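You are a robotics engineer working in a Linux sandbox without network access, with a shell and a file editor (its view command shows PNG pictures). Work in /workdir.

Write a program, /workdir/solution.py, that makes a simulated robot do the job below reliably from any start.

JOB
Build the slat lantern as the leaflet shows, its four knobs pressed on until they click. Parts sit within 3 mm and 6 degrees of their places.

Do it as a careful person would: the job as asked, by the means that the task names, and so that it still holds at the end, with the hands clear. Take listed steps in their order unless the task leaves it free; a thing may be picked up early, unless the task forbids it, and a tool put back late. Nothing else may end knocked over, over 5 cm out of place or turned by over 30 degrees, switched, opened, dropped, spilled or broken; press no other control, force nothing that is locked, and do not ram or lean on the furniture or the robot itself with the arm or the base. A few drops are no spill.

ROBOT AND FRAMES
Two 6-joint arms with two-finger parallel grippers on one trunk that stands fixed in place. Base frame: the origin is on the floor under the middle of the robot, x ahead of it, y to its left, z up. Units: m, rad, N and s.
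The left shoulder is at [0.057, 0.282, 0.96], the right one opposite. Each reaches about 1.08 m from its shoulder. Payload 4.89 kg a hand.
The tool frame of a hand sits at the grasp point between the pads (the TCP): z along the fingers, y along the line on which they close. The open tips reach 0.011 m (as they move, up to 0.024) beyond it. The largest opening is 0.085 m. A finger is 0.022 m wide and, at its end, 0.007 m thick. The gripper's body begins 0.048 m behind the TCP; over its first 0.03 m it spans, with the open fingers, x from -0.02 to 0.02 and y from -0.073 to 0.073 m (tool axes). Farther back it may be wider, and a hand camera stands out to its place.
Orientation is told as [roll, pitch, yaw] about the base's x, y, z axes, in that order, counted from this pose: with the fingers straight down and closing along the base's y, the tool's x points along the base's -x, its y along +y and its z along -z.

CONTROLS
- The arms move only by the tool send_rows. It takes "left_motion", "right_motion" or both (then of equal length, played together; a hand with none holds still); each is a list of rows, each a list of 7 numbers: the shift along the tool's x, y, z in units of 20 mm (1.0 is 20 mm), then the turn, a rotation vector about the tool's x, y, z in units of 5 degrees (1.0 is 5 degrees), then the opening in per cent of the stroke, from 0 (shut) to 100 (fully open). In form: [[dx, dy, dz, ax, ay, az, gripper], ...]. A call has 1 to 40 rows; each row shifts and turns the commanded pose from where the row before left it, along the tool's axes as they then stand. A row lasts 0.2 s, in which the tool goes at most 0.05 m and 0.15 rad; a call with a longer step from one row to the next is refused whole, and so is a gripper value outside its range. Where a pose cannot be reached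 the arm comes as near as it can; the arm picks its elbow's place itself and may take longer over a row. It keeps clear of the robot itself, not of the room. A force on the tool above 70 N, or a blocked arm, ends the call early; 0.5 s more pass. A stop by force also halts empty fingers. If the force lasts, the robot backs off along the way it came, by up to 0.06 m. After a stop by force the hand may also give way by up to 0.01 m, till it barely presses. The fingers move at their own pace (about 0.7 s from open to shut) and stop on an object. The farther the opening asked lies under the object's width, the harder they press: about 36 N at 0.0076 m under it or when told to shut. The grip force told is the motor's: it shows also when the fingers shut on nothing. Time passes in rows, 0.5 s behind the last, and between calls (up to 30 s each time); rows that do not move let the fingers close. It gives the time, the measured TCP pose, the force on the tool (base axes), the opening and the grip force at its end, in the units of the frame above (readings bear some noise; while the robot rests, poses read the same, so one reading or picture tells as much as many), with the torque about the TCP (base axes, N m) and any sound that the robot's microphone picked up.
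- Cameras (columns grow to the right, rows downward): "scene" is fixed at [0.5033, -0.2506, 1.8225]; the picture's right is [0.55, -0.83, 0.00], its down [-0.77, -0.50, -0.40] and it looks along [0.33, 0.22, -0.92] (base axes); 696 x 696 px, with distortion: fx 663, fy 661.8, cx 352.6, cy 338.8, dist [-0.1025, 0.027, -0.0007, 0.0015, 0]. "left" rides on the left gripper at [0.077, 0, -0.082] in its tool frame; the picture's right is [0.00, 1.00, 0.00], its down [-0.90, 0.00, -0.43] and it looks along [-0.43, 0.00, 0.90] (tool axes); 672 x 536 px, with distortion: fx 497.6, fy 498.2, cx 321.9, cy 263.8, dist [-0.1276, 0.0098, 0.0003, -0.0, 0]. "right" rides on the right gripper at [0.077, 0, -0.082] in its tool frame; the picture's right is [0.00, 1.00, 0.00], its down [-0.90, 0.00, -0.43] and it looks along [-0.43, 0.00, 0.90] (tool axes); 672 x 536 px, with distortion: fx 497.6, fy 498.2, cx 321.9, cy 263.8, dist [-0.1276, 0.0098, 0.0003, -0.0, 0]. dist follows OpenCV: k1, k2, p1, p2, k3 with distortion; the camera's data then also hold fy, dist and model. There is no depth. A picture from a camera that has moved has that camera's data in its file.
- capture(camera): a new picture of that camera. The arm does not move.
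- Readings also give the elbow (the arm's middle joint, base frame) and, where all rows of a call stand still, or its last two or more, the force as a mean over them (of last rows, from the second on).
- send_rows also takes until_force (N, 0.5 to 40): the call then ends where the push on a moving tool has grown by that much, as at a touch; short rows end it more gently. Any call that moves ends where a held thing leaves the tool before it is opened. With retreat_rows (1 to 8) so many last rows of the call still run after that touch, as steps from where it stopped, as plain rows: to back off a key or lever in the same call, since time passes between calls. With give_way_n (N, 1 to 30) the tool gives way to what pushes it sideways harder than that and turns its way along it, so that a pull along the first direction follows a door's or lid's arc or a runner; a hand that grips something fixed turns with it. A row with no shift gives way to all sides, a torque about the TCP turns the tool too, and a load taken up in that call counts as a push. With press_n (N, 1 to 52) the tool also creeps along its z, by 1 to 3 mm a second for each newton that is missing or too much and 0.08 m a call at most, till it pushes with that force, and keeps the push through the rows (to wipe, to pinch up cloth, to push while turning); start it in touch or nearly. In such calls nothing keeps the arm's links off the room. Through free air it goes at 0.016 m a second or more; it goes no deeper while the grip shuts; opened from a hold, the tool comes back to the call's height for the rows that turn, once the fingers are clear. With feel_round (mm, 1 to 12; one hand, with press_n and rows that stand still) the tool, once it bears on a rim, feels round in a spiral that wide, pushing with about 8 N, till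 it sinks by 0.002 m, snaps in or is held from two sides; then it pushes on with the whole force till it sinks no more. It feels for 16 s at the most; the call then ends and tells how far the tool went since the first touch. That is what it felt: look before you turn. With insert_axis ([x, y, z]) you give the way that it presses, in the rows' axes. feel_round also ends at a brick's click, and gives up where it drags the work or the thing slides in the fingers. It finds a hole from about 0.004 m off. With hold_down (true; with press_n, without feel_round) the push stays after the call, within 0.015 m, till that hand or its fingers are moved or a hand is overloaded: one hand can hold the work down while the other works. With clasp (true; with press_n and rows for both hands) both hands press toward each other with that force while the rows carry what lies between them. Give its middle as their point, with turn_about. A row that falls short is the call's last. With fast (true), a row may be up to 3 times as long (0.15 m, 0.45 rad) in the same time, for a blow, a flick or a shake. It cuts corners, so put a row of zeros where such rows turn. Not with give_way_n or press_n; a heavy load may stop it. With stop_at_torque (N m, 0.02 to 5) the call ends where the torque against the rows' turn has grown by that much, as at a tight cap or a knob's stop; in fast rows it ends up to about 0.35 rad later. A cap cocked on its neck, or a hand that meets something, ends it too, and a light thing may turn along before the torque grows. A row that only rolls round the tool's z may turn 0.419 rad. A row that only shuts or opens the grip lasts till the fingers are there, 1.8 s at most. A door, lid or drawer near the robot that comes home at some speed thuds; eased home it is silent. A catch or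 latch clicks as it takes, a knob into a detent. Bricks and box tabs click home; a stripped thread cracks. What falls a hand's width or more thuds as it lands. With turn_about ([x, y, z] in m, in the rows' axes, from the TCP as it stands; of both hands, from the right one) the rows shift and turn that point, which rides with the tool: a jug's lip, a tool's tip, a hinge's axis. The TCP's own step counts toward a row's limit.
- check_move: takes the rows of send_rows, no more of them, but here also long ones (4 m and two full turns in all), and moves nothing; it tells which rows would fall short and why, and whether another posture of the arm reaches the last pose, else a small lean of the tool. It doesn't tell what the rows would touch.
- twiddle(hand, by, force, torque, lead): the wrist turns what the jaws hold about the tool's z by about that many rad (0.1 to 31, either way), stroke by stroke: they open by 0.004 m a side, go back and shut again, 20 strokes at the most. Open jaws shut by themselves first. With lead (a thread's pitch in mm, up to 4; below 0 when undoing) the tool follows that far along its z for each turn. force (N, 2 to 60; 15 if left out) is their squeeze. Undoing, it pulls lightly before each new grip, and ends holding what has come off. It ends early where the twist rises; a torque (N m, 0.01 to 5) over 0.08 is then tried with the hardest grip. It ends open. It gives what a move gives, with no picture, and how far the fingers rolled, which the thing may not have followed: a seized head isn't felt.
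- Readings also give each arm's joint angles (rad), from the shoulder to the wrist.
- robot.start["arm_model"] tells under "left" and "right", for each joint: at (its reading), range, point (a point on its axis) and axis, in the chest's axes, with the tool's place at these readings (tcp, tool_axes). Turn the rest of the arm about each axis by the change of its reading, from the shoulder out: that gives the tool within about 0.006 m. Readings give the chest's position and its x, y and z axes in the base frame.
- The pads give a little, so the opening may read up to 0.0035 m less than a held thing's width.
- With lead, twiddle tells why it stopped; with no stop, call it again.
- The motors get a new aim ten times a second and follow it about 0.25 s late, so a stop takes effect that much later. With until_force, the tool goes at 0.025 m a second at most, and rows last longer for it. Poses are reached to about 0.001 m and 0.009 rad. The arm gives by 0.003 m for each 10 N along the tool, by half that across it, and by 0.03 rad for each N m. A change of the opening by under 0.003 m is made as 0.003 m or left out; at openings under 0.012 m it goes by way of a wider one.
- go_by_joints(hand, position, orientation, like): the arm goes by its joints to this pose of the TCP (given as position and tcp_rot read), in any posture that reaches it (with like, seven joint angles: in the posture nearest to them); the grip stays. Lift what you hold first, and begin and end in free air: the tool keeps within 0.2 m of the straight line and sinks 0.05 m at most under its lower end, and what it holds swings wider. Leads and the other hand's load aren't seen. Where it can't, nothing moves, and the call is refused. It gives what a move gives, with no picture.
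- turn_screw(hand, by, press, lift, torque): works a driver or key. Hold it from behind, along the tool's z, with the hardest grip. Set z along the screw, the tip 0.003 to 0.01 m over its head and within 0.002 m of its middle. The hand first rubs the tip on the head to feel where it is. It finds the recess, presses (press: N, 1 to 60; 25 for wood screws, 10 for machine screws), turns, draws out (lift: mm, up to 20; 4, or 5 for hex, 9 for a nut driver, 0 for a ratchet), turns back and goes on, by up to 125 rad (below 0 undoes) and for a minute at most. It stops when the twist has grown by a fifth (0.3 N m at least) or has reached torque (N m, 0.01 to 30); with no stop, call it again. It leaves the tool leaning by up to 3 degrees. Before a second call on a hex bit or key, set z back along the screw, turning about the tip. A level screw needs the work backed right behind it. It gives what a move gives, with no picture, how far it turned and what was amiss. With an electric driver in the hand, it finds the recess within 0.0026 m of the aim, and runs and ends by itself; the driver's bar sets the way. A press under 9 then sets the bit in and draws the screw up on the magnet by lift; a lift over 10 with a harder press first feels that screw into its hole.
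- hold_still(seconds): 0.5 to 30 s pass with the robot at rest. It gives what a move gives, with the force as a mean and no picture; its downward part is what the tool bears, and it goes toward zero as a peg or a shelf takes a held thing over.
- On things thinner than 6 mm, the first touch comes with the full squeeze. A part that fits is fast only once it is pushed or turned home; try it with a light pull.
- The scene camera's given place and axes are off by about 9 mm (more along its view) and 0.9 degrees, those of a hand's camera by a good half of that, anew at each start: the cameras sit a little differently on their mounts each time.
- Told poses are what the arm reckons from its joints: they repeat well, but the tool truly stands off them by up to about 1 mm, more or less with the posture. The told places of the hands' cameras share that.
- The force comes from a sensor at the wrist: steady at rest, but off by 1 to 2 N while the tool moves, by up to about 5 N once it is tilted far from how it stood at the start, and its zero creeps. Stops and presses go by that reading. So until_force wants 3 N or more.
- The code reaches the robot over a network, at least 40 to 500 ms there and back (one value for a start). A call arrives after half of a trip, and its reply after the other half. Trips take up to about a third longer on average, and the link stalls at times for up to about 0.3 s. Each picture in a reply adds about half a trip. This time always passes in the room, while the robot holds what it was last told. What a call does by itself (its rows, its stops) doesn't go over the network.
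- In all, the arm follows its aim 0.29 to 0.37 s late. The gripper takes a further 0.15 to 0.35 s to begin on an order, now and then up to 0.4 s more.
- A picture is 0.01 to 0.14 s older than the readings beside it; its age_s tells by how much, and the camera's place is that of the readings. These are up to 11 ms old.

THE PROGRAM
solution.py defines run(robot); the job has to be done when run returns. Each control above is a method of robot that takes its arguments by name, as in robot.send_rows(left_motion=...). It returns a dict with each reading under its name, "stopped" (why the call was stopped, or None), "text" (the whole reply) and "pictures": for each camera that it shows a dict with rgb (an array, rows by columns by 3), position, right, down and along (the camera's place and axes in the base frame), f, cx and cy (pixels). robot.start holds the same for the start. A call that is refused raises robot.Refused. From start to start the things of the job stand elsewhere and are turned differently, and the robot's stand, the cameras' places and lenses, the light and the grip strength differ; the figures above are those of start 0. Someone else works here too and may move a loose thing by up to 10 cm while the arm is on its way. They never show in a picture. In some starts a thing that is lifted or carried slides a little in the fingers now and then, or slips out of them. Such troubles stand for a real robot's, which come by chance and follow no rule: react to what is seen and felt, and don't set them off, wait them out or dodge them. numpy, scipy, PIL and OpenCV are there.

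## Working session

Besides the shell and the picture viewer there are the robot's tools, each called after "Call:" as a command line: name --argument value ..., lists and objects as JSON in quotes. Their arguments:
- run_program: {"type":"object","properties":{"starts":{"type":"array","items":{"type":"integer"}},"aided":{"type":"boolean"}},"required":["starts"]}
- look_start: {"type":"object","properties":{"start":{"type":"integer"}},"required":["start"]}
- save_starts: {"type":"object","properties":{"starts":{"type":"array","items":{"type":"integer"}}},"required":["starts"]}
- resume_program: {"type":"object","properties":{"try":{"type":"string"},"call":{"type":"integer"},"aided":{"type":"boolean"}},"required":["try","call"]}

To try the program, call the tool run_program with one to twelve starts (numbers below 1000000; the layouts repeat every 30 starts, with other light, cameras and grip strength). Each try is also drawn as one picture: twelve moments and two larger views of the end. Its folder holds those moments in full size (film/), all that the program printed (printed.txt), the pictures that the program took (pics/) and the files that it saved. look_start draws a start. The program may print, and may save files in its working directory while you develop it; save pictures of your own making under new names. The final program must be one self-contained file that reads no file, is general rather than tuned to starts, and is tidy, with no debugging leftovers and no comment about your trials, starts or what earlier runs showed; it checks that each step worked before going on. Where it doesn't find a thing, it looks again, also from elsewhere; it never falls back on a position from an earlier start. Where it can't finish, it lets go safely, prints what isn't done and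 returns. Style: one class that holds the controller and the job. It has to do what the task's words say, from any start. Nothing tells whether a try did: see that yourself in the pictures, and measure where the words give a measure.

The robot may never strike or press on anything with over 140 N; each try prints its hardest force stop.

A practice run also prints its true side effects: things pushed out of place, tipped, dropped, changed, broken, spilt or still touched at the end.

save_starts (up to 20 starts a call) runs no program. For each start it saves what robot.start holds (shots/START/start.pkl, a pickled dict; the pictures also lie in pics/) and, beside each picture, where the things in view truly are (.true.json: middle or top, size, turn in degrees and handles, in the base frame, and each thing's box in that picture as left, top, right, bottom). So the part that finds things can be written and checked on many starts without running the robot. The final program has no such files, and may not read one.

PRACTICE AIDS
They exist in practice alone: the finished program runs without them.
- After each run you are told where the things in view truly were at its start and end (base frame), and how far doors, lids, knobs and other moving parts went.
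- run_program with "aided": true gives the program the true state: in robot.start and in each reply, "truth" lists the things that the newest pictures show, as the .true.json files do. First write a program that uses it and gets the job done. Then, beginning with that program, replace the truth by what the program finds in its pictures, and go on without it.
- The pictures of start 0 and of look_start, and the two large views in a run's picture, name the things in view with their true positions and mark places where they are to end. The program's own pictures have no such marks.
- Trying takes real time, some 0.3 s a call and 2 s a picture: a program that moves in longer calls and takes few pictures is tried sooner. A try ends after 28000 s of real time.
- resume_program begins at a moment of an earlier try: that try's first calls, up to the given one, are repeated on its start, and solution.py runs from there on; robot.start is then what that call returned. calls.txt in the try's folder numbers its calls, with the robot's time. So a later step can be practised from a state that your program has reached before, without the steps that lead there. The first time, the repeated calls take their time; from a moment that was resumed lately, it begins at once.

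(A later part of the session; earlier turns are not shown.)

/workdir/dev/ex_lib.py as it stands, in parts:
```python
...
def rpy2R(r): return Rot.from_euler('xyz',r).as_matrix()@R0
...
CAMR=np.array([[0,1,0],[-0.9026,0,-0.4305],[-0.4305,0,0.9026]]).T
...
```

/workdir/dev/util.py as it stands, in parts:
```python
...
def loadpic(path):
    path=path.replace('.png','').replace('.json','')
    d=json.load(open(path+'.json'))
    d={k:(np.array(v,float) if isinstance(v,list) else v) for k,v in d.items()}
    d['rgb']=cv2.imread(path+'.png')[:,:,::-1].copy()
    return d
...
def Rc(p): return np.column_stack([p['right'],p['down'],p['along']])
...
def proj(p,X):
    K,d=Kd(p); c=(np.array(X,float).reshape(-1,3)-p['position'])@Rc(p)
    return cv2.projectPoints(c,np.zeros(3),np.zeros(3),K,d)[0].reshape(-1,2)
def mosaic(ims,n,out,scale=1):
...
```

Call:
run_program --starts '[2,18]' --aided true

```text
start 2: the program ran to its end; ended at 129 s after 58 calls; force stops 0; side effects: none; picture: runs/005_start2/film.png
truly, at the start (base frame, m): lantern base middle [0.893, -0.127, 0.754], turned 44.0 degrees; candle dish middle [0.932, -0.587, 0.75], turned -48.0 degrees; pillar candle middle [0.758, -0.459, 0.775], turned 142.0 degrees; corner post middle [0.856, -0.305, 0.83], turned -90.0 degrees; corner post middle [0.732, -0.305, 0.83], turned 0.0 degrees; door post middle [0.918, -0.305, 0.83], turned -90.0 degrees; door post middle [0.794, -0.305, 0.83], turned 90.0 degrees; red slat middle [0.883, 0.083, 0.765], turned -89.0 degrees; red slat middle [0.759, 0.081, 0.765], turned -89.0 degrees; red slat middle [0.976, 0.085, 0.765], turned -89.0 degrees; yellow slat middle [0.821, 0.082, 0.765], turned -89.0 degrees; yellow slat middle [1.007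, 0.085, 0.765], turned -89.0 degrees; yellow slat middle [0.914, 0.084, 0.765], turned -89.0 degrees; teal slat middle [0.79, 0.081, 0.765], turned -89.0 degrees; teal slat middle [0.945, 0.084, 0.765], turned -89.0 degrees; teal slat middle [0.852, 0.082, 0.765], turned -89.0 degrees
truly, at the end (base frame, m): lantern base middle [0.785, -0.126, 0.754], turned 45.0 degrees; candle dish middle [0.932, -0.587, 0.75], turned -48.0 degrees; pillar candle middle [0.758, -0.459, 0.775], turned 142.0 degrees; corner post middle [0.828, -0.305, 0.83], turned -90.0 degrees; corner post middle [0.703, -0.305, 0.83], turned 0.0 degrees; door post middle [0.891, -0.305, 0.83], turned -90.0 degrees; door post middle [0.766, -0.305, 0.83], turned 90.0 degrees; red slat middle [0.824, 0.083, 0.765], turned -89.0 degrees; red slat middle [0.699, 0.08, 0.765], turned -89.0 degrees; red slat middle [0.917, 0.084, 0.765], turned -89.0 degrees; yellow slat middle [0.762, 0.082, 0.765], turned -89.0 degrees; yellow slat middle [0.948, 0.085, 0.765], turned -89.0 degrees; yellow slat middle [0.855, 0.083, 0.765], turned -89.0 degrees; teal slat middle [0.731, 0.081, 0.765], turned -89.0 degrees; teal slat middle [0.886, 0.084, 0.765], turned -89.0 degrees; teal slat middle [0.793, 0.082, 0.765], turned -89.0 degrees
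 1.1] [-0.4  0.4  0.1] F [0.0, 0.1, -0.3] T [-0.02, 0.01, 0.02] w 0.0851 0.1 []
right t 78.5 at [ 0.7552 -0.1047  0.9742] err mm [22.3 -8.8 10. ] [-4.87  8.58 48.76] F [0.2, -0.1, -0.4] T [0.02, 0.03, 0.04] w 0.0851 0.1 []
right t 85.4 at [ 0.7517 -0.6     0.9511] err mm [1.7 0.  1.1] [0.   0.   0.11] F [0.3, 0.1, -0.1] T [-0.01, 0.05, 0.01] w 0.0851 0.1 []
grip 60 t 88.0 0.0513 0.1 F [0.1, 0.0, 0.2] T [0.0, 0.03, 0.01] [0.7516, -0.5999, 0.9511]
grip 28 t 90.6 0.024 0.0 F [0.2, 0.0, 0.0] T [0.0, 0.05, 0.01] [0.7516, -0.5999, 0.9511]
grip 8 t 93.0 0.0064 0.1 F [0.1, 0.0, -0.1] T [0.0, 0.02, 0.01] [0.7516, -0.5999, 0.9511]
right t 96.0 at [ 0.6007 -0.5002  1.0505] err mm [ 0.7 -0.2  0.5] [-0.29 -0.17 -0.  ] F [0.1, 0.0, -0.7] T [0.01, 0.03, 0.02] w 0.0851 0.0 []
UNREACHABLE left [np.float64(0.774447242504547), np.float64(-0.126), np.float64(1.0)] 0.8380262879707469 0.5029650854795322
UNREACHABLE left [np.float64(0.6888167806696536), np.float64(-0.24668517026504977), np.float64(1.0491014489374464)] 0.871912735525769 0.6678779747841231
left t 100.5 at [ 0.7871 -0.0491  0.9861] err mm [ 1.3  0.7 -1.2] [ 0.   -0.11  0.11] F [0.7, -0.3, 0.4] T [0.05, 0.1, 0.0] w 0.0209 0.0 []
UNREACHABLE left [np.float64(0.8473808980017514), np.float64(-0.126), np.float64(0.9873156778351543)] 0.9855325825832418 0.38618617406530165
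left t 104.0 at [ 0.656  -0.1254  0.9922] err mm [ 1.   0.6 -1.7] [ 0.38 -0.11  0.25] F [0.7, -0.7, 0.0] T [0.04, 0.09, 0.03] w 0.0209 0.1 []
UNREACHABLE left [np.float64(0.785), np.float64(-0.11544724250454697), np.float64(0.9939091917590038)] 0.837999671482888 -1.0838934984947042
UNREACHABLE left [np.float64(0.785), np.float64(-0.13655275749545304), np.float64(0.9939091917590038)] 0.8501313381590154 2.078363281716496
left t 110.5 at [ 0.7341 -0.1546  0.9628] err mm [ 1.2  1.5 -1.4] [ 0.23 -0.19  0.15] F [0.2, -1.4, -0.5] T [0.15, 0.01, 0.08] w 0.0209 0.1 []
left t 117.2 at [0.7498 0.6011 0.9494] err mm [-0.2  1.1 -0.6] [-0.   -0.17  0.  ] F [0.4, -0.4, 0.3] T [0.06, 0.06, -0.01] w 0.0209 0.1 []
grip 60 t 120.0 0.0508 0.1 F [0.4, -0.5, 0.5] T [0.06, 0.05, -0.02] [0.7497, 0.6009, 0.9495]
grip 28 t 122.7 0.024 0.1 F [0.6, -0.4, 0.5] T [0.05, 0.08, -0.01] [0.7497, 0.6009, 0.9495]
grip 8 t 125.1 0.0059 0.1 F [0.4, -0.3, 0.4] T [0.05, 0.05, -0.01] [0.7497, 0.6009, 0.9495]
left t 128.1 at [0.5995 0.5002 1.049 ] err mm [-0.5  0.2 -1. ] [ 0.11 -0.17  0.11] F [1.1, -0.2, 0.1] T [0.03, 0.15, -0.02] w 0.0851 0.0 []
wall 1798859081.1743798 177.3313431739807 128.1

start 18: the program ran to its end; ended at 124 s after 57 calls; force stops 0; side effects: none; picture: runs/005_start18/film.png
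truly, at the start (base frame, m): lantern base middle [0.854, 0.082, 0.754], turned 93.0 degrees; candle dish middle [1.041, -0.225, 0.75], turned -32.0 degrees; pillar candle middle [0.87, -0.214, 0.775], turned -58.0 degrees; corner post middle [0.906, -0.105, 0.83], turned -90.0 degrees; corner post middle [0.782, -0.105, 0.83], turned 0.0 degrees; door post middle [0.968, -0.105, 0.83], turned -90.0 degrees; door post middle [0.844, -0.105, 0.83], turned 90.0 degrees; red slat middle [0.832, 0.271, 0.765], turned -100.0 degrees; red slat middle [0.71, 0.293, 0.765], turned -100.0 degrees; red slat middle [0.924, 0.255, 0.765], turned -100.0 degrees; yellow slat middle [0.771, 0.282, 0.765], turned -100.0 degrees; yellow slat middle [0.955, 0.25, 0.765], turned -100.0 degrees; yellow slat middle [0.863, 0.266, 0.765], turned -100.0 degrees; teal slat middle [0.741, 0.287, 0.765], turned -100.0 degrees; teal slat middle [0.894, 0.261, 0.765], turned -100.0 degrees; teal slat middle [0.802, 0.277, 0.765], turned -100.0 degrees
truly, at the end (base frame, m): lantern base middle [0.854, 0.082, 0.754], turned 93.0 degrees; candle dish middle [1.041, -0.225, 0.75], turned -32.0 degrees; pillar candle middle [0.87, -0.214, 0.775], turned -58.0 degrees; corner post middle [0.878, -0.105, 0.83], turned -90.0 degrees; corner post middle [0.753, -0.105, 0.83], turned 0.0 degrees; door post middle [0.94, -0.105, 0.83], turned -90.0 degrees; door post middle [0.816, -0.105, 0.83], turned 90.0 degrees; red slat middle [0.773, 0.273, 0.765], turned -100.0 degrees; red slat middle [0.65, 0.293, 0.765], turned -100.0 degrees; red slat middle [0.865, 0.257, 0.765], turned -100.0 degrees; yellow slat middle [0.712, 0.283, 0.765], turned -100.0 degrees; yellow slat middle [0.895,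 0.252, 0.765], turned -100.0 degrees; yellow slat middle [0.804, 0.268, 0.765], turned -100.0 degrees; teal slat middle [0.682, 0.288, 0.765], turned -100.0 degrees; teal slat middle [0.834, 0.262, 0.765], turned -100.0 degrees; teal slat middle [0.743, 0.278, 0.765], turned -100.0 degrees
he right forearm leant on something, up to 35 N', 'stops so far: 1', 'stopped in row 19 (right hand): the arm was blocked (forearm on something outside); the commanded pose is now the measured one']
grip 60 t 83.8 0.0511 0.0 F [0.3, -0.8, 0.9] T [0.11, 0.06, -0.01] [0.7502, -0.558, 0.9916]
grip 28 t 85.5 0.0241 0.0 F [0.5, -0.7, 0.8] T [0.1, 0.08, -0.02] [0.7501, -0.5579, 0.9917]
grip 8 t 87.2 0.0063 0.1 F [0.5, -0.9, 1.2] T [0.13, 0.09, -0.01] [0.7501, -0.5579, 0.9917]
right t 89.2 at [ 0.5999 -0.5007  1.0492] err mm [-0.1 -0.7 -0.8] [-0.23 -0.17  0.23] F [0.4, -1.1, 0.7] T [0.15, 0.04, -0.01] w 0.0851 0.1 ['stops so far: 1']
left t 92.7 at [0.8432 0.0823 0.975 ] err mm [-0.2  0.3  2.1] [-0.17  0.11  0.11] F [0.0, -0.7, 0.4] T [0.09, -0.01, 0.02] w 0.0207 0.0 ['stops so far: 1']
UNREACHABLE left [np.float64(0.843447242504547), np.float64(0.082), np.float64(1.0491014489374464)] 0.813125789038901 0.24960180843172394
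left t 94.7 at [0.8547 0.1582 0.9887] err mm [-0.1  0.   1.4] [-0.17  0.11  0.11] F [0.7, 0.4, -0.3] T [-0.08, 0.08, 0.02] w 0.0207 0.0 ['stops so far: 1']
UNREACHABLE left [np.float64(0.9163808980017514), np.float64(0.082), np.float64(0.9873156778351543)] 0.9608768531586914 0.18786214998563838
left t 97.2 at [0.7239 0.0827 0.9959] err mm [-0.1  0.7  2. ] [-0.    0.06  0.11] F [-0.4, 0.3, -1.2] T [-0.04, -0.11, -0.05] w 0.0207 0.0 ['stops so far: 1']
left t 101.3 at [0.8543 0.0931 0.9748] err mm [0.3 0.5 1.9] [-0.17  0.11 -0.01] F [-0.2, -0.4, 0.0] T [0.05, -0.03, 0.02] w 0.0207 0.1 ['stops so far: 1']
left t 107.6 at [0.854  0.0717 0.9748] err mm [0.  0.3 1.9] [-0.11 -0.11 -0.1 ] F [0.2, 0.7, -0.4] T [-0.1, 0.03, 0.01] w 0.0207 0.0 ['stops so far: 1']
left t 110.7 at [0.8241 0.0617 0.9751] err mm [22.2  9.8 10.9] [  4.98   8.71 -50.31] F [0.3, -0.4, -1.5] T [0.05, -0.01, -0.01] w 0.0207 0.0 ['stops so far: 1']
left t 116.8 at [0.7507 0.6    0.9493] err mm [ 0.7  0.  -0.7] [-0.11  0.11 -0.11] F [0.0, -1.0, -0.5] T [0.15, 0.01, 0.02] w 0.0207 0.1 ['stops so far: 1']
grip 60 t 118.4 0.0507 0.0 F [-0.2, -1.0, -0.6] T [0.15, -0.02, 0.02] [0.7507, 0.5999, 0.9492]
grip 28 t 120.3 0.0241 0.1 F [-0.5, -0.7, -0.2] T [0.1, -0.08, 0.01] [0.7507, 0.5999, 0.9493]
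grip 8 t 121.8 0.0059 0.1 F [-0.4, -1.3, -0.4] T [0.18, -0.06, 0.02] [0.7508, 0.5999, 0.9493]
left t 123.9 at [0.6008 0.4997 1.0498] err mm [ 0.8 -0.3 -0.2] [ 0.11 -0.23 -0.11] F [0.7, -0.7, -0.5] T [0.12, 0.09, 0.01] w 0.0847 0.1 ['stops so far: 1']
wall 1798859088.6440942 183.23733735084534 123.9
```

```bash
cd /workdir; ls runs/*/ | head -40; for d in runs/*start2 runs/*start18; do echo $d; head -22 $d/printed.txt | cut -c1-200; tail -1 $d/printed.txt; done
```

```text
runs/003_start0/:
calls.txt
film
film.png
pics
printed.txt
solution.py

runs/004_start0/:
calls.txt
film
film.png
pics
printed.txt
solution.py

runs/005_start18/:
calls.txt
film
film.png
log.pkl
pics
printed.txt
solution.py

runs/005_start2/:
calls.txt
film
film.png
log.pkl
pics
printed.txt
solution.py
runs/005_start2
wall 1798858903.8430371
left t 4.7 at [0.7587 0.0811 0.7862] err mm [-0.3  0.1 -0.8] [-0.    0.   -0.09] F [0.2, 0.0, 0.2] T [-0.01, 0.03, 0.0] w 0.0211 0.0 []
grip 0 t 6.6 0.0059 37.1 F [0.5, 0.1, 0.3] T [-0.02, 0.06, 0.0] [0.7588, 0.0811, 0.7864]
left t 9.7 at [0.6991 0.0807 0.7866] err mm [ 0.1 -0.3 -0.4] [ 0.   -0.11  0.02] F [1.6, 0.2, 0.6] T [0.01, 0.06, 0.01] w 0.0059 37.6 []
grip 25 t 12.2 0.0209 0.1 F [0.8, -0.1, 0.3] T [0.03, 0.11, -0.02] [0.699, 0.0806, 0.7866]
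left t 14.5 at [0.6986 0.0807 0.9863] err mm [-0.4 -0.3 -0.7] [ 0.   -0.11  0.02] F [0.6, -0.5, 0.2] T [0.07, 0.07, -0.02] w 0.0209 0.0 []
left t 18.3 at [0.6998 0.45   0.9999] err mm [-0.2  0.  -0.1] [ 0.11 -0.11  0.23] F [0.1, -0.4, 0.5] T [0.05, 0.0, -0.01] w 0.0209 0.2 []
right t 21.4 at [ 0.7319 -0.3048  0.8743] err mm [-0.1  0.2 -0.7] [ 0.    0.   -0.11] F [-0.3, 0.0, -0.1] T [0.0, -0.04, 0.02] w 0.0513 0.0 []
grip 0 t 23.3 0.024 38.9 F [-0.1, 0.1, -0.2] T [0.02, -0.01, 0.02] [0.732, -0.3047, 0.8744]
right t 25.6 at [ 0.7022 -0.3045  0.8747] err mm [ 0.2  0.5 -0.3] [-0.   -0.17 -0.11] F [1.4, -0.5, -0.4] T [0.0, -0.1, 0.0] w 0.024 38.7 []
grip 60 t 28.0 0.0513 0.0 F [0.2, -0.2, -0.6] T [0.02, 0.03, 0.01] [0.7022, -0.3045, 0.8746]
right t 30.1 at [ 0.7023 -0.3052  1.0753] err mm [ 0.3 -0.2  0.3] [-0.   -0.29 -0.11] F [0.1, 0.0, -0.6] T [-0.01, 0.01, 0.02] w 0.0513 0.0 []
right t 34.0 at [ 0.8933 -0.1268  0.8173] err mm [ 0.3  0.2 -0.7] [ 0.17 -0.13 -0.09] F [-0.3, -0.1, -0.4] T [0.02, -0.02, 0.02] w 0.0 31.0 []
STOP stopped in row 18 (right hand): the force on the tool changed by as much as was asked; the commanded pose now lies on the row's line, as far along as the tool got
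right t 39.5 at [ 0.8933 -0.1269  0.7888] err mm [0. 0. 0.] [0. 0. 0.] F [0.0, -0.1, 0.0] T [0.02, -0.02, 0.02] w 0.0 31.4 ["stopped in row 18 (right hand): the force on the tool changed by as much as
right t 44.6 at [ 0.7648 -0.127   0.7934] err mm [ 1.5 -0.1  4.1] [ 0.14 -0.38 -0.06] F [4.8, -0.1, 4.5] T [0.06, -0.06, 0.03] w 0.0 31.4 []
right t 47.6 at [ 0.7639 -0.1264  1.0099] err mm [0.6 0.5 0.6] [-0.12  0.32 -0.  ] F [-0.3, -0.2, -1.0] T [0.04, -0.07, 0.01] w 0.0851 0.0 []
[{'name': 'lantern base', 'centre': [0.785, -0.126, 0.754], 'size': [0.15, 0.15, 0.028], 'yaw': 45.0, 'tilt': 0, 'foot_top_z': [0.74, 0.768]}]
right t 51.0 at [ 0.7752 -0.1254  0.9738] err mm [0.8 0.6 0.9] [-0.    0.23  0.17] F [-0.2, -0.2, -0.3] T [0.02, -0.02, 0.0] w 0.0851 0.0 []
right t 54.6 at [ 0.6902 -0.2461  1.0506] err mm [1.4 0.6 1.5] [-0.    0.23  0.17] F [0.0, -0.1, -0.1] T [0.0, 0.02, 0.01] w 0.0851 0.0 []
right t 58.7 at [ 0.787  -0.0494  0.9879] err mm [1.2 0.4 0.6] [-0.    0.23  0.17] F [-0.2, 0.1, 0.0] T [0.0, -0.03, 0.0] w 0.0851 0.0 []
UNREACHABLE right [np.float64(0.8473808980017514), np.float64(-0.126), np.float64(0.9873156778351543)] 0.8847756934601722 0.1594951135015048
wall 1798859081.1743798 177.3313431739807 128.1
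runs/005_start18
wall 1798858905.4067576
left t 4.7 at [0.7104 0.2934 0.7872] err mm [0.4 0.4 0.2] [0.21 0.2  0.19] F [-0.2, -0.9, -0.1] T [0.13, -0.03, 0.01] w 0.0211 0.0 []
grip 0 t 6.2 0.0059 29.6 F [-0.1, -0.8, 0.2] T [0.11, -0.01, 0.02] [0.7104, 0.2935, 0.7873]
left t 8.9 at [0.6501 0.2933 0.7877] err mm [0.1 0.3 0.7] [0.19 0.08 0.31] F [1.9, -0.5, 0.4] T [0.09, 0.09, 0.01] w 0.0059 29.4 []
grip 25 t 10.4 0.0207 0.1 F [1.0, -0.7, 0.0] T [0.12, 0.13, 0.0] [0.65, 0.2933, 0.7877]
left t 12.3 at [0.6498 0.2935 0.9872] err mm [-0.2  0.5  0.2] [ 0.25  0.07 -0.21] F [-0.1, 0.3, -0.7] T [-0.04, -0.03, -0.01] w 0.0207 0.1 []
left t 15.7 at [0.7    0.4507 1.0006] err mm [0.  0.7 0.6] [-0.29  0.11  0.23] F [0.4, -0.6, 0.5] T [0.09, 0.02, 0.01] w 0.0207 0.0 []
right t 18.8 at [ 0.782  -0.1055  0.8751] err mm [ 0.  -0.5  0.1] [0. 0. 0.] F [0.4, -0.1, 0.1] T [0.02, 0.07, -0.01] w 0.0511 0.1 []
grip 0 t 20.3 0.0241 30.8 F [0.1, 0.0, -0.1] T [0.04, 0.03, -0.01] [0.782, -0.1055, 0.8753]
right t 22.2 at [ 0.7522 -0.1055  0.8756] err mm [ 0.2 -0.5  0.6] [ 0.   -0.17  0.  ] F [1.4, -0.4, 1.2] T [0.1, 0.01, -0.02] w 0.0241 31.2 []
grip 60 t 23.7 0.0511 0.0 F [0.6, -0.5, 1.1] T [0.08, 0.07, -0.02] [0.7522, -0.1055, 0.8756]
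right t 25.4 at [ 0.752  -0.1055  1.0759] err mm [ 0.  -0.5  0.9] [ 0.   -0.29  0.  ] F [0.4, -0.4, 0.8] T [0.07, 0.05, -0.02] w 0.0511 0.0 []
UNREACHABLE right [np.float64(0.854), np.float64(0.082), 1.0] 0.8102624135419269 0.07414692163010538
STOP stopped in row 21 (right hand): the force on the tool changed by as much as was asked; the commanded pose now lies on the row's line, as far along as the tool got
right t 65.4 at [0.855  0.0783 0.7911] err mm [0. 0. 0.] [0. 0. 0.] F [-0.2, -0.7, 1.5] T [0.11, 0.04, 0.01] w 0.0511 0.2 ["stopped in row 21 (right hand): the force on the tool changed by as much as 
right t 70.1 at [0.7243 0.078  0.7916] err mm [-0.7 -0.3  0. ] [0. 0. 0.] F [1.0, -0.8, 0.6] T [0.14, 0.19, 0.02] w 0.0511 0.0 []
right t 72.2 at [0.7237 0.0769 1.0123] err mm [-1.3 -1.4  0.7] [ 0.1  -0.27  0.  ] F [1.2, -0.4, 0.1] T [0.07, 0.2, 0.02] w 0.0851 0.0 []
[{'name': 'lantern base', 'centre': [0.854, 0.082, 0.754], 'size': [0.15, 0.15, 0.028], 'yaw': 93.0, 'tilt': 0, 'foot_top_z': [0.74, 0.768]}]
UNREACHABLE right [np.float64(0.843447242504547), np.float64(0.082), np.float64(1.0116)] 0.8717123087302395 0.42533653177576464
right t 74.9 at [ 0.7567 -0.0398  1.0481] err mm [-1.1 -1.1 -1. ] [ 0.12 -0.52  0.12] F [0.5, -0.2, 0.6] T [0.03, 0.07, -0.01] w 0.0851 0.0 []
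UNREACHABLE right [np.float64(0.8548162302566684), np.float64(0.15818986493252613), np.float64(1.0491014489374464)] 0.9343284716342399 0.492151737076917
UNREACHABLE right [np.float64(0.9163808980017514), np.float64(0.082), np.float64(1.0491014489374464)] 1.042145918874471 0.32712699329395367
wall 1798859088.6440942 183.23733735084534 123.9
```

```bash
cd /workdir; grep -n -B3 -A1 "STOP.*block" runs/005_start18/printed.txt | cut -c1-420
```

```text
24-UNREACHABLE right [np.float64(0.854), np.float64(0.07144724250454697), np.float64(0.9939091917590038)] 0.8690811187636629 -1.1605575088034916
25-UNREACHABLE right [np.float64(0.854), np.float64(0.09255275749545304), np.float64(0.9939091917590038)] 0.8798937413300957 2.001755739645202
26-UNREACHABLE right [np.float64(0.8018849895229104), np.float64(0.11208861532776783), np.float64(0.9939091917590038)] 0.8109718652368951 -2.0890596191218096
27:STOP stopped in row 19 (right hand): the arm was blocked (forearm on something outside); the commanded pose is now the measured one
28-right t 82.2 at [ 0.7502 -0.5579  0.9916] err mm [0. 0. 0.] [0. 0. 0.] F [0.5, -0.9, 1.3] T [0.13, 0.08, -0.01] w 0.0851 0.1 ['the right forearm leant on something, up to 35 N', 'stops so far: 1', 'stopped in row 19 (right hand): the arm was blocked (forearm on something outside); the commanded pose is now the measured one']
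```

View /workdir/runs/005_start18/film.png

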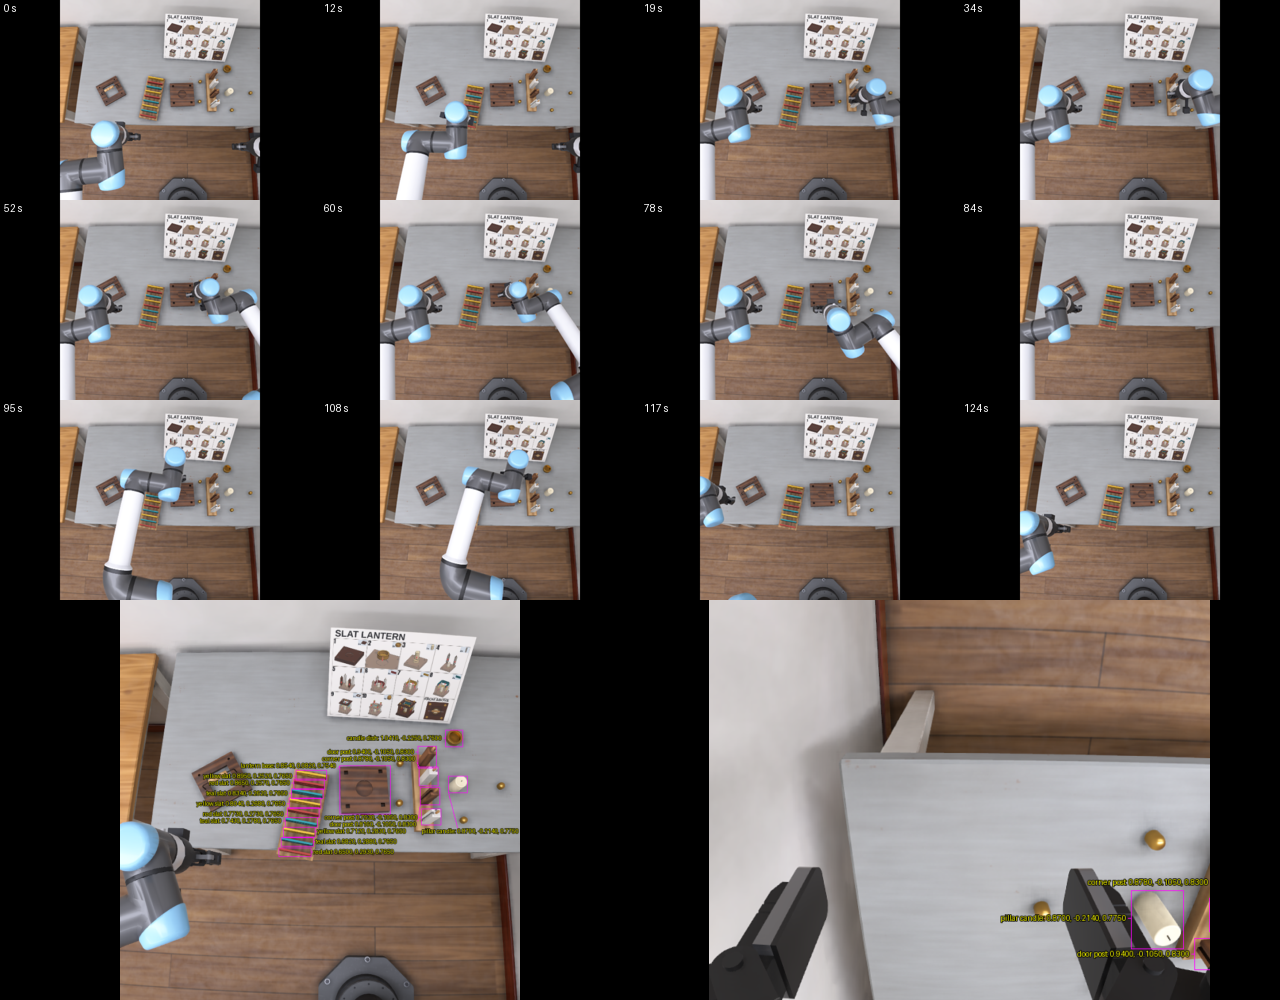

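```bash
cd /workdir/dev; cat > ortho.py <<'EOF'
from util import *
def ortho(p,z=0.745,x0=0.55,x1=1.25,y0=-0.95,y1=0.85,res=0.003):
    xs=np.arange(x1,x0,-res); ys=np.arange(y1,y0,-res)
    X,Y=np.meshgrid(xs,ys,indexing='ij')
    uv=proj(p,np.c_[X.ravel(),Y.ravel(),np.full(X.size,z)]).reshape(*X.shape,2).astype(np.float32)
    o=cv2.remap(p['rgb'][:,:,::-1],uv[...,0],uv[...,1],cv2.INTER_LINEAR).copy()
    for x in np.arange(0.6,1.25,0.1):
        r=int((x1-x)/res); cv2.line(o,(0,r),(8,r),(0,255,0),1)
        if abs(x-1)<.01 or abs(x-.6)<.01: cv2.line(o,(0,r),(o.shape[1],r),(0,200,0),1)
    for y in np.arange(-0.9,0.85,0.1):
        c=int((y1-y)/res); cv2.line(o,(c,0),(c,8 if abs(y)>.01 else 25),(0,255,0),1)
    for s in(1,-1): cv2.circle(o,(int((y1-s*.42)/res),int((x1-.06)/res)),int(.915/res),(255,0,255),1)
    return o
if __name__=='__main__':
    ims=[]
    for i in range(30):
        o=ortho(loadpic(f'../shots/{i}/pics/000_scene')); cv2.putText(o,str(i),(10,30),0,0.8,(0,0,255),2); ims.append(o)
    mosaic(ims[:15],3,'../tmp/a.png');mosaic(ims[15:],3,'../tmp/b.png')
EOF
python3 ortho.py
```

```text
(no output)
```

View /workdir/tmp/a.png

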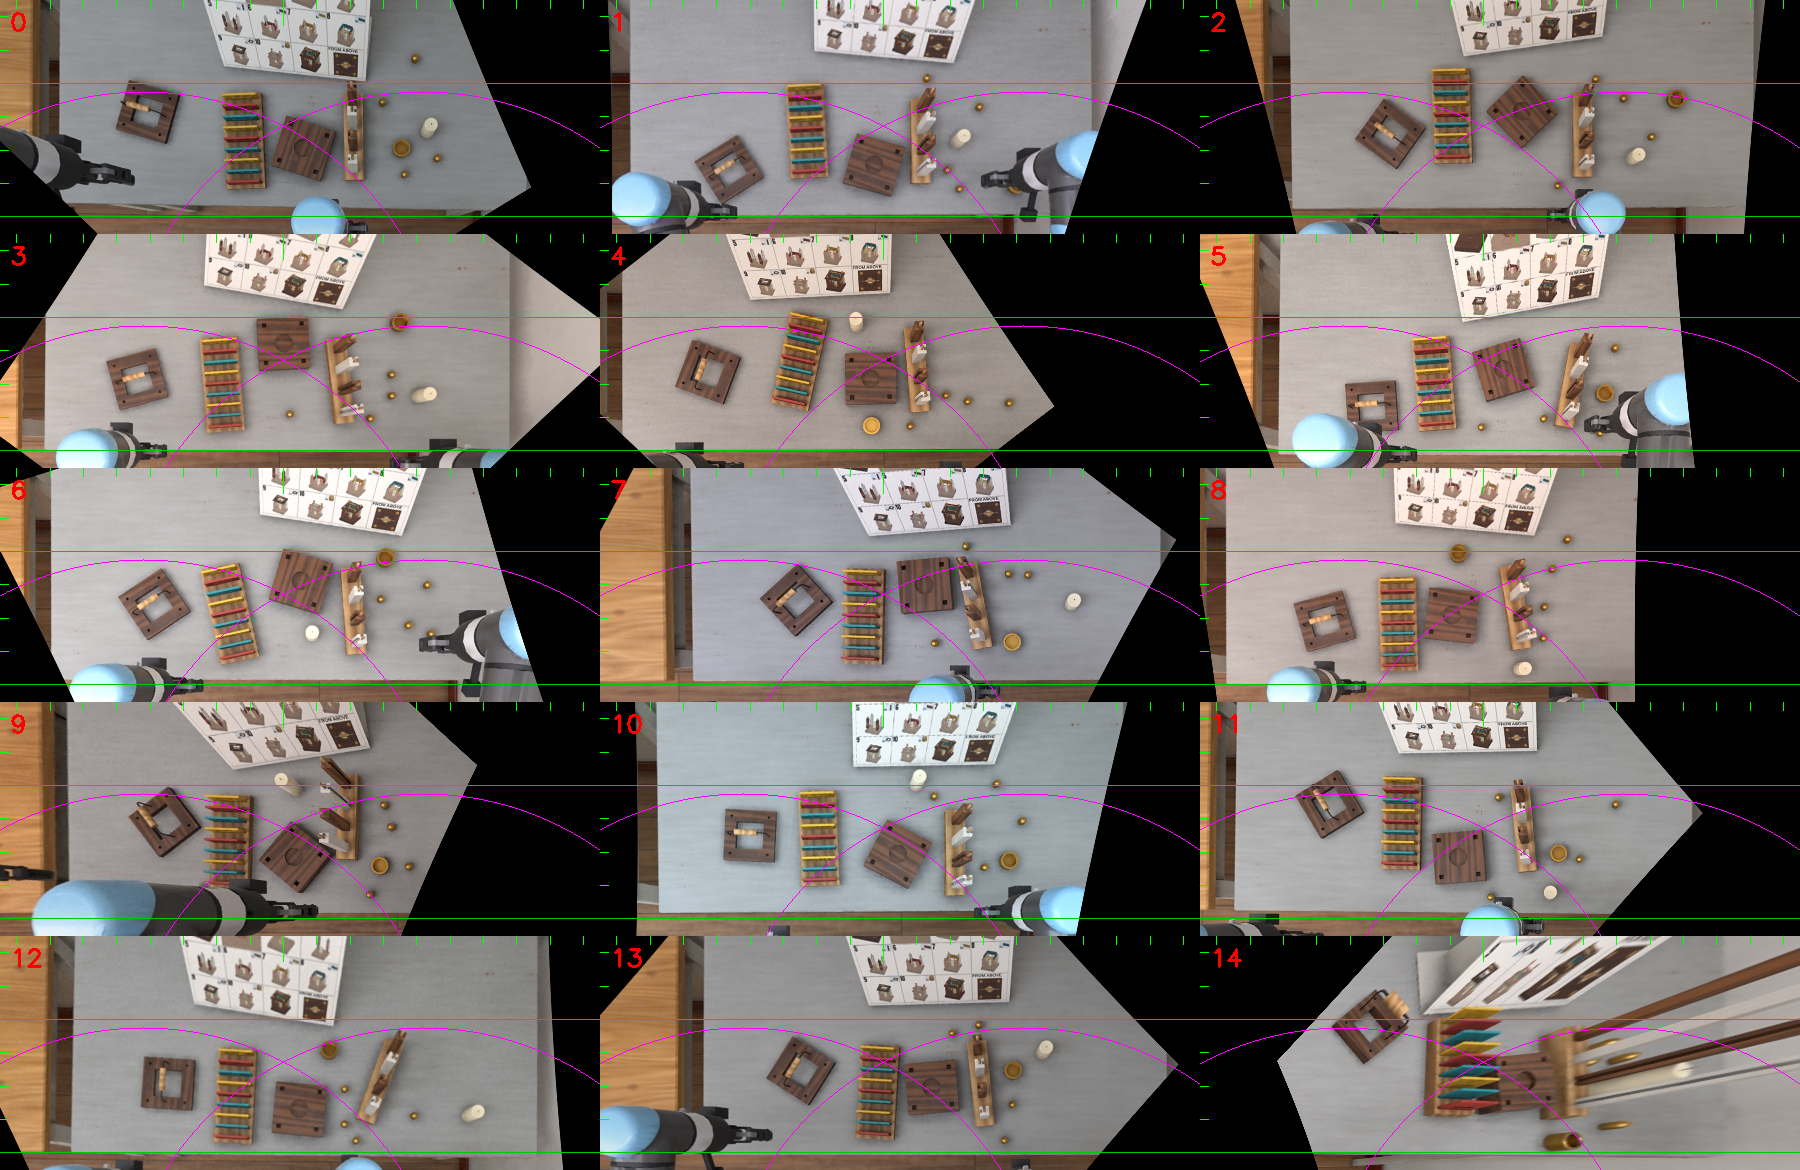

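View /workdir/tmp/b.png

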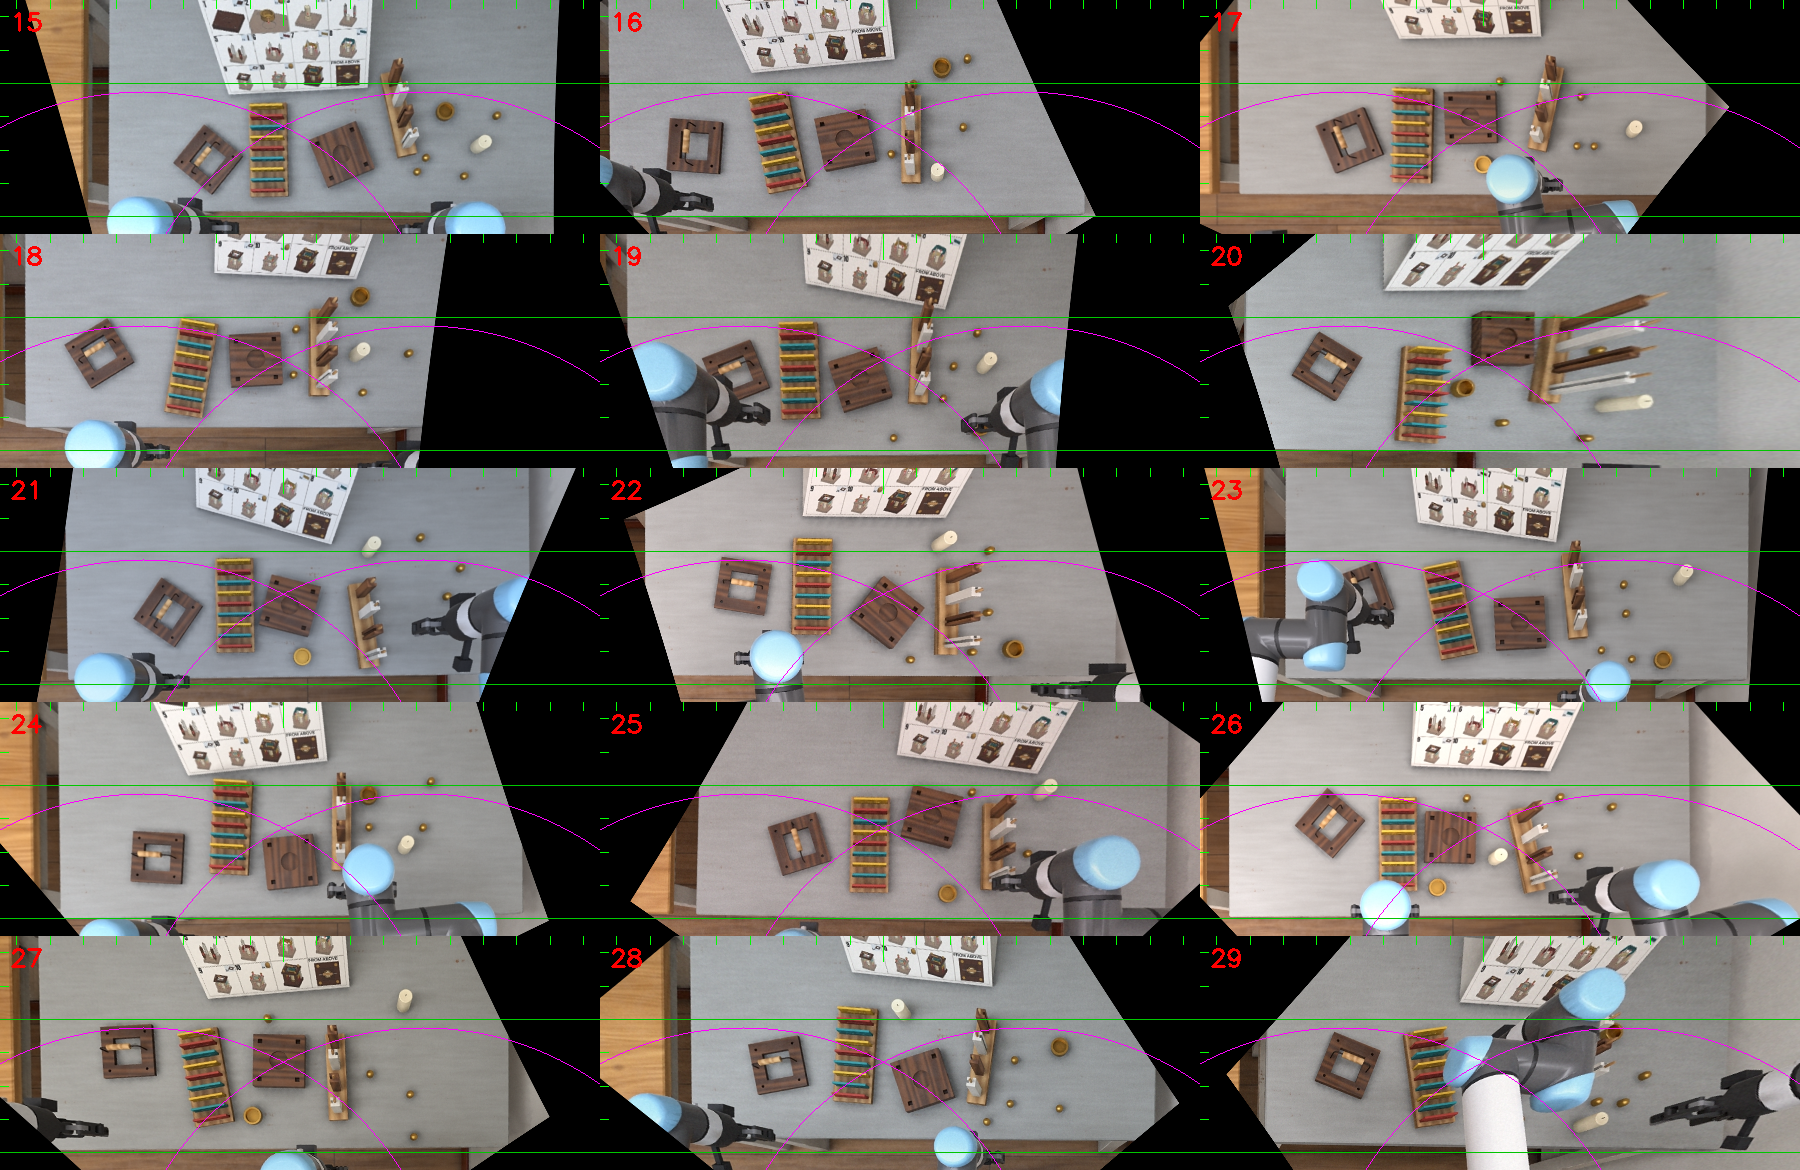

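```bash
cd /workdir/dev; cat > t1.py <<'EOF'
from util import *
from ex_lib import *
np.set_printoptions(precision=2,suppress=True,linewidth=200)
for d in ['005_start2','005_start18']:
    log=pickle.load(open(f'../runs/{d}/log.pkl','rb'))
    for h,r,p in log:
        R=rpy2R(r[h+'_tcp_rot']); t=np.array(r[h+'_position'])
        print(h,t,(R.T@(p['position']-t))*1e3, Rot.from_matrix(CAMR.T@R.T@Rc(p)).as_rotvec()*1e3, r[h+'_tcp_rot'],p['age_s'],p['f'],p['cx'],p['cy'])
for i in range(6):
    r=pickle.load(open(f'../shots/{i}/start.pkl','rb'))
    for h in('left','right'):
        p=r['pictures'][h]
        R=rpy2R(r[h+'_tcp_rot']); t=np.array(r[h+'_position'])
        print(i,h,(R.T@(p['position']-t))*1e3, Rot.from_matrix(CAMR.T@R.T@Rc(p)).as_rotvec()*1e3,p['f'],p['cx'],p['cy'],p['dist']*100)
log=pickle.load(open(f'../runs/005_start2/log.pkl','rb'))
ims=[p['rgb'][300:,:,::-1] for h,r,p in log[-4:]]+[p['rgb'][300:,:,::-1] for h,r,p in log if h=='right'][-4:]
ims=[(255*(i/255.)**0.6).astype(np.uint8) for i in ims]
mosaic(ims,2,'../tmp/a.png',1.45)
EOF
python3 t1.py | cut -c1-150 | awk 'NR<26 || NR>44'
```

```text
Traceback (most recent call last):
  File "/workdir/dev/t1.py", line 7, in <module>
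    R=rpy2R(r[h+'_tcp_rot']); t=np.array(r[h+'_position'])
            ~^^^^^^^^^^^^^^
KeyError: 'left_tcp_rot'
```

View /workdir/tmp/a.png

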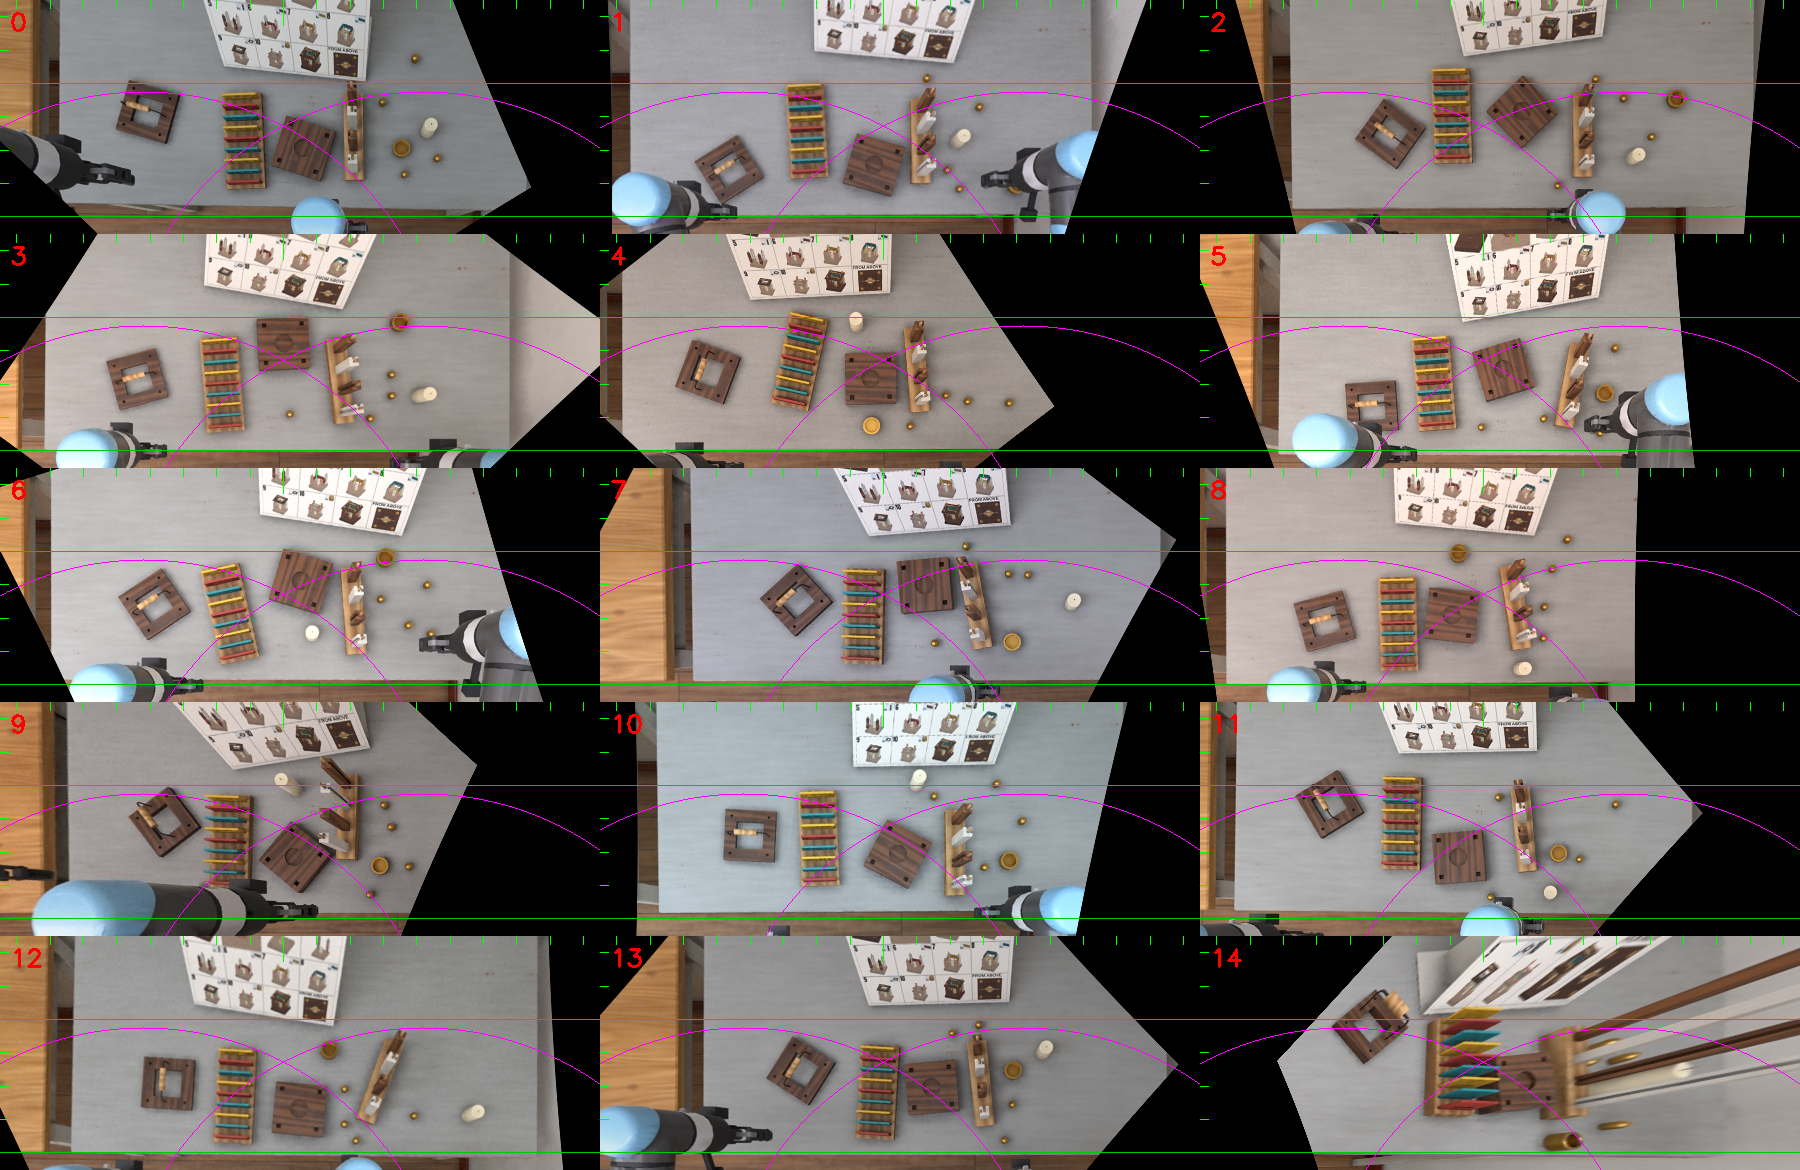

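```bash
cd /workdir/dev; cat > t1.py <<'EOF'
from util import *
from ex_lib import *
np.set_printoptions(precision=2,suppress=True,linewidth=200)
log=pickle.load(open(f'../runs/005_start2/log.pkl','rb'))
print(log[0][1],log[0][2].keys())
for h,r,p in log[-12:]: print(h,np.array(p['position'])*1e3,np.array(p['along'])*1e3,p['age_s'])
A=[]
for i in range(40):
    r=pickle.load(open(f'../shots/{i}/start.pkl','rb'))
    for h in('left','right'):
        p=r['pictures'][h]; m=r['arm_model'][h]
        R=rpy2R(r[h+'_tcp_rot']); t=np.array(r[h+'_position'])
        a=np.r_[(R.T@(p['position']-t))*1e3, Rot.from_matrix(CAMR.T@R.T@Rc(p)).as_rotvec()*1e3]; A.append(a)
        if i<5: print(i,h,a,p['f'],p['cx'],p['cy'],p['dist']*100)
A=np.array(A); print(A[::2].mean(0),A[::2].std(0),A[1::2].mean(0),A[1::2].std(0))
ims=[p['rgb'][300:,:,::-1] for h,r,p in log[-4:]]+[p['rgb'][300:,:,::-1] for h,r,p in log if h=='right'][-4:]
ims=[(255*(i/255.)**0.6).astype(np.uint8) for i in ims]
mosaic(ims,2,'../tmp/a.png',1.45)
EOF
python3 t1.py | cut -c1-250
```

```text
{'stopped': None, 'taken': ''} dict_keys(['position', 'right', 'down', 'along', 'f', 'cx', 'cy', 'fy', 'dist', 'model', 'age_s', 'rgb'])
right [ 807.   -77.2 1068.6] [-186.  -164.3 -968.8] 0.112
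right [ 674.8 -599.7 1031.7] [ 431.     0.3 -902.4] 0.118
right [ 674.8 -599.7 1031.7] [ 431.     0.4 -902.4] 0.109
right [ 674.8 -599.7 1031.7] [ 431.     0.4 -902.4] 0.14
right [ 674.8 -599.7 1031.7] [ 431.     0.4 -902.4] 0.118
left [ 710.7  -50.3 1067.6] [ 432.8    1.2 -901.5] 0.132
left [ 556.6 -127.1 1042.2] [ 715.3    6.8 -698.8] 0.113
left [ 770.9 -131.7 1065.9] [ -78.6  -45.3 -995.9] 0.126
left [ 673.4  599.9 1030.7] [ 434.1   -0.  -900.8] 0.122
left [ 673.4  600.  1030.7] [ 434.1   -0.1 -900.8] 0.129
left [ 673.4  600.  1030.7] [ 434.1   -0.1 -900.8] 0.114
left [ 673.4  600.  1030.7] [ 434.1   -0.1 -900.8] 0.138
0 left [ 76.4   -1.4  -81.5   -0.22  -0.28  -2.05] 497.6 321.9 263.8 [-12.76   0.98   0.03  -0.     0.  ]
0 right [ 76.9    0.4  -80.8    0.13  -0.23  -1.58] 497.6 321.9 263.8 [-12.76   0.98   0.03  -0.     0.  ]
1 left [ 76.    -1.2  -81.5   -0.13  -0.88  -0.51] 497.6 321.9 263.8 [-12.76   0.98   0.03  -0.     0.  ]
1 right [ 76.9    0.3  -80.9    0.58  -0.73   0.15] 497.6 321.9 263.8 [-12.76   0.98   0.03  -0.     0.  ]
2 left [ 76.14  -1.06 -81.25  -0.55   0.79   0.73] 497.6 321.9 263.8 [-12.76   0.98   0.03  -0.     0.  ]
2 right [ 76.7    0.35 -80.9   -0.54   0.08   0.02] 497.6 321.9 263.8 [-12.76   0.98   0.03  -0.     0.  ]
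3 left [ 75.94  -1.1  -81.45   0.12  -1.82  -0.31] 497.6 321.9 263.8 [-12.76   0.98   0.03  -0.     0.  ]
3 right [ 77.     0.4  -80.6   -0.89  -1.19  -0.79] 497.6 321.9 263.8 [-12.76   0.98   0.03  -0.     0.  ]
4 left [ 76.5   -1.7  -81.3   -0.69   0.14   0.47] 497.6 321.9 263.8 [-12.76   0.98   0.03  -0.     0.  ]
4 right [ 76.94   0.5  -80.95   0.21   0.09   1.96] 497.6 321.9 263.8 [-12.76   0.98   0.03  -0.     0.  ]
[ 76.29  -1.21 -81.27   0.15  -0.05  -0.09] [0.35 0.17 0.25 0.94 1.04 0.97] [ 76.87   0.37 -80.8    0.06   0.04  -0.06] [0.17 0.18 0.14 0.93 0.87 0.96]
```

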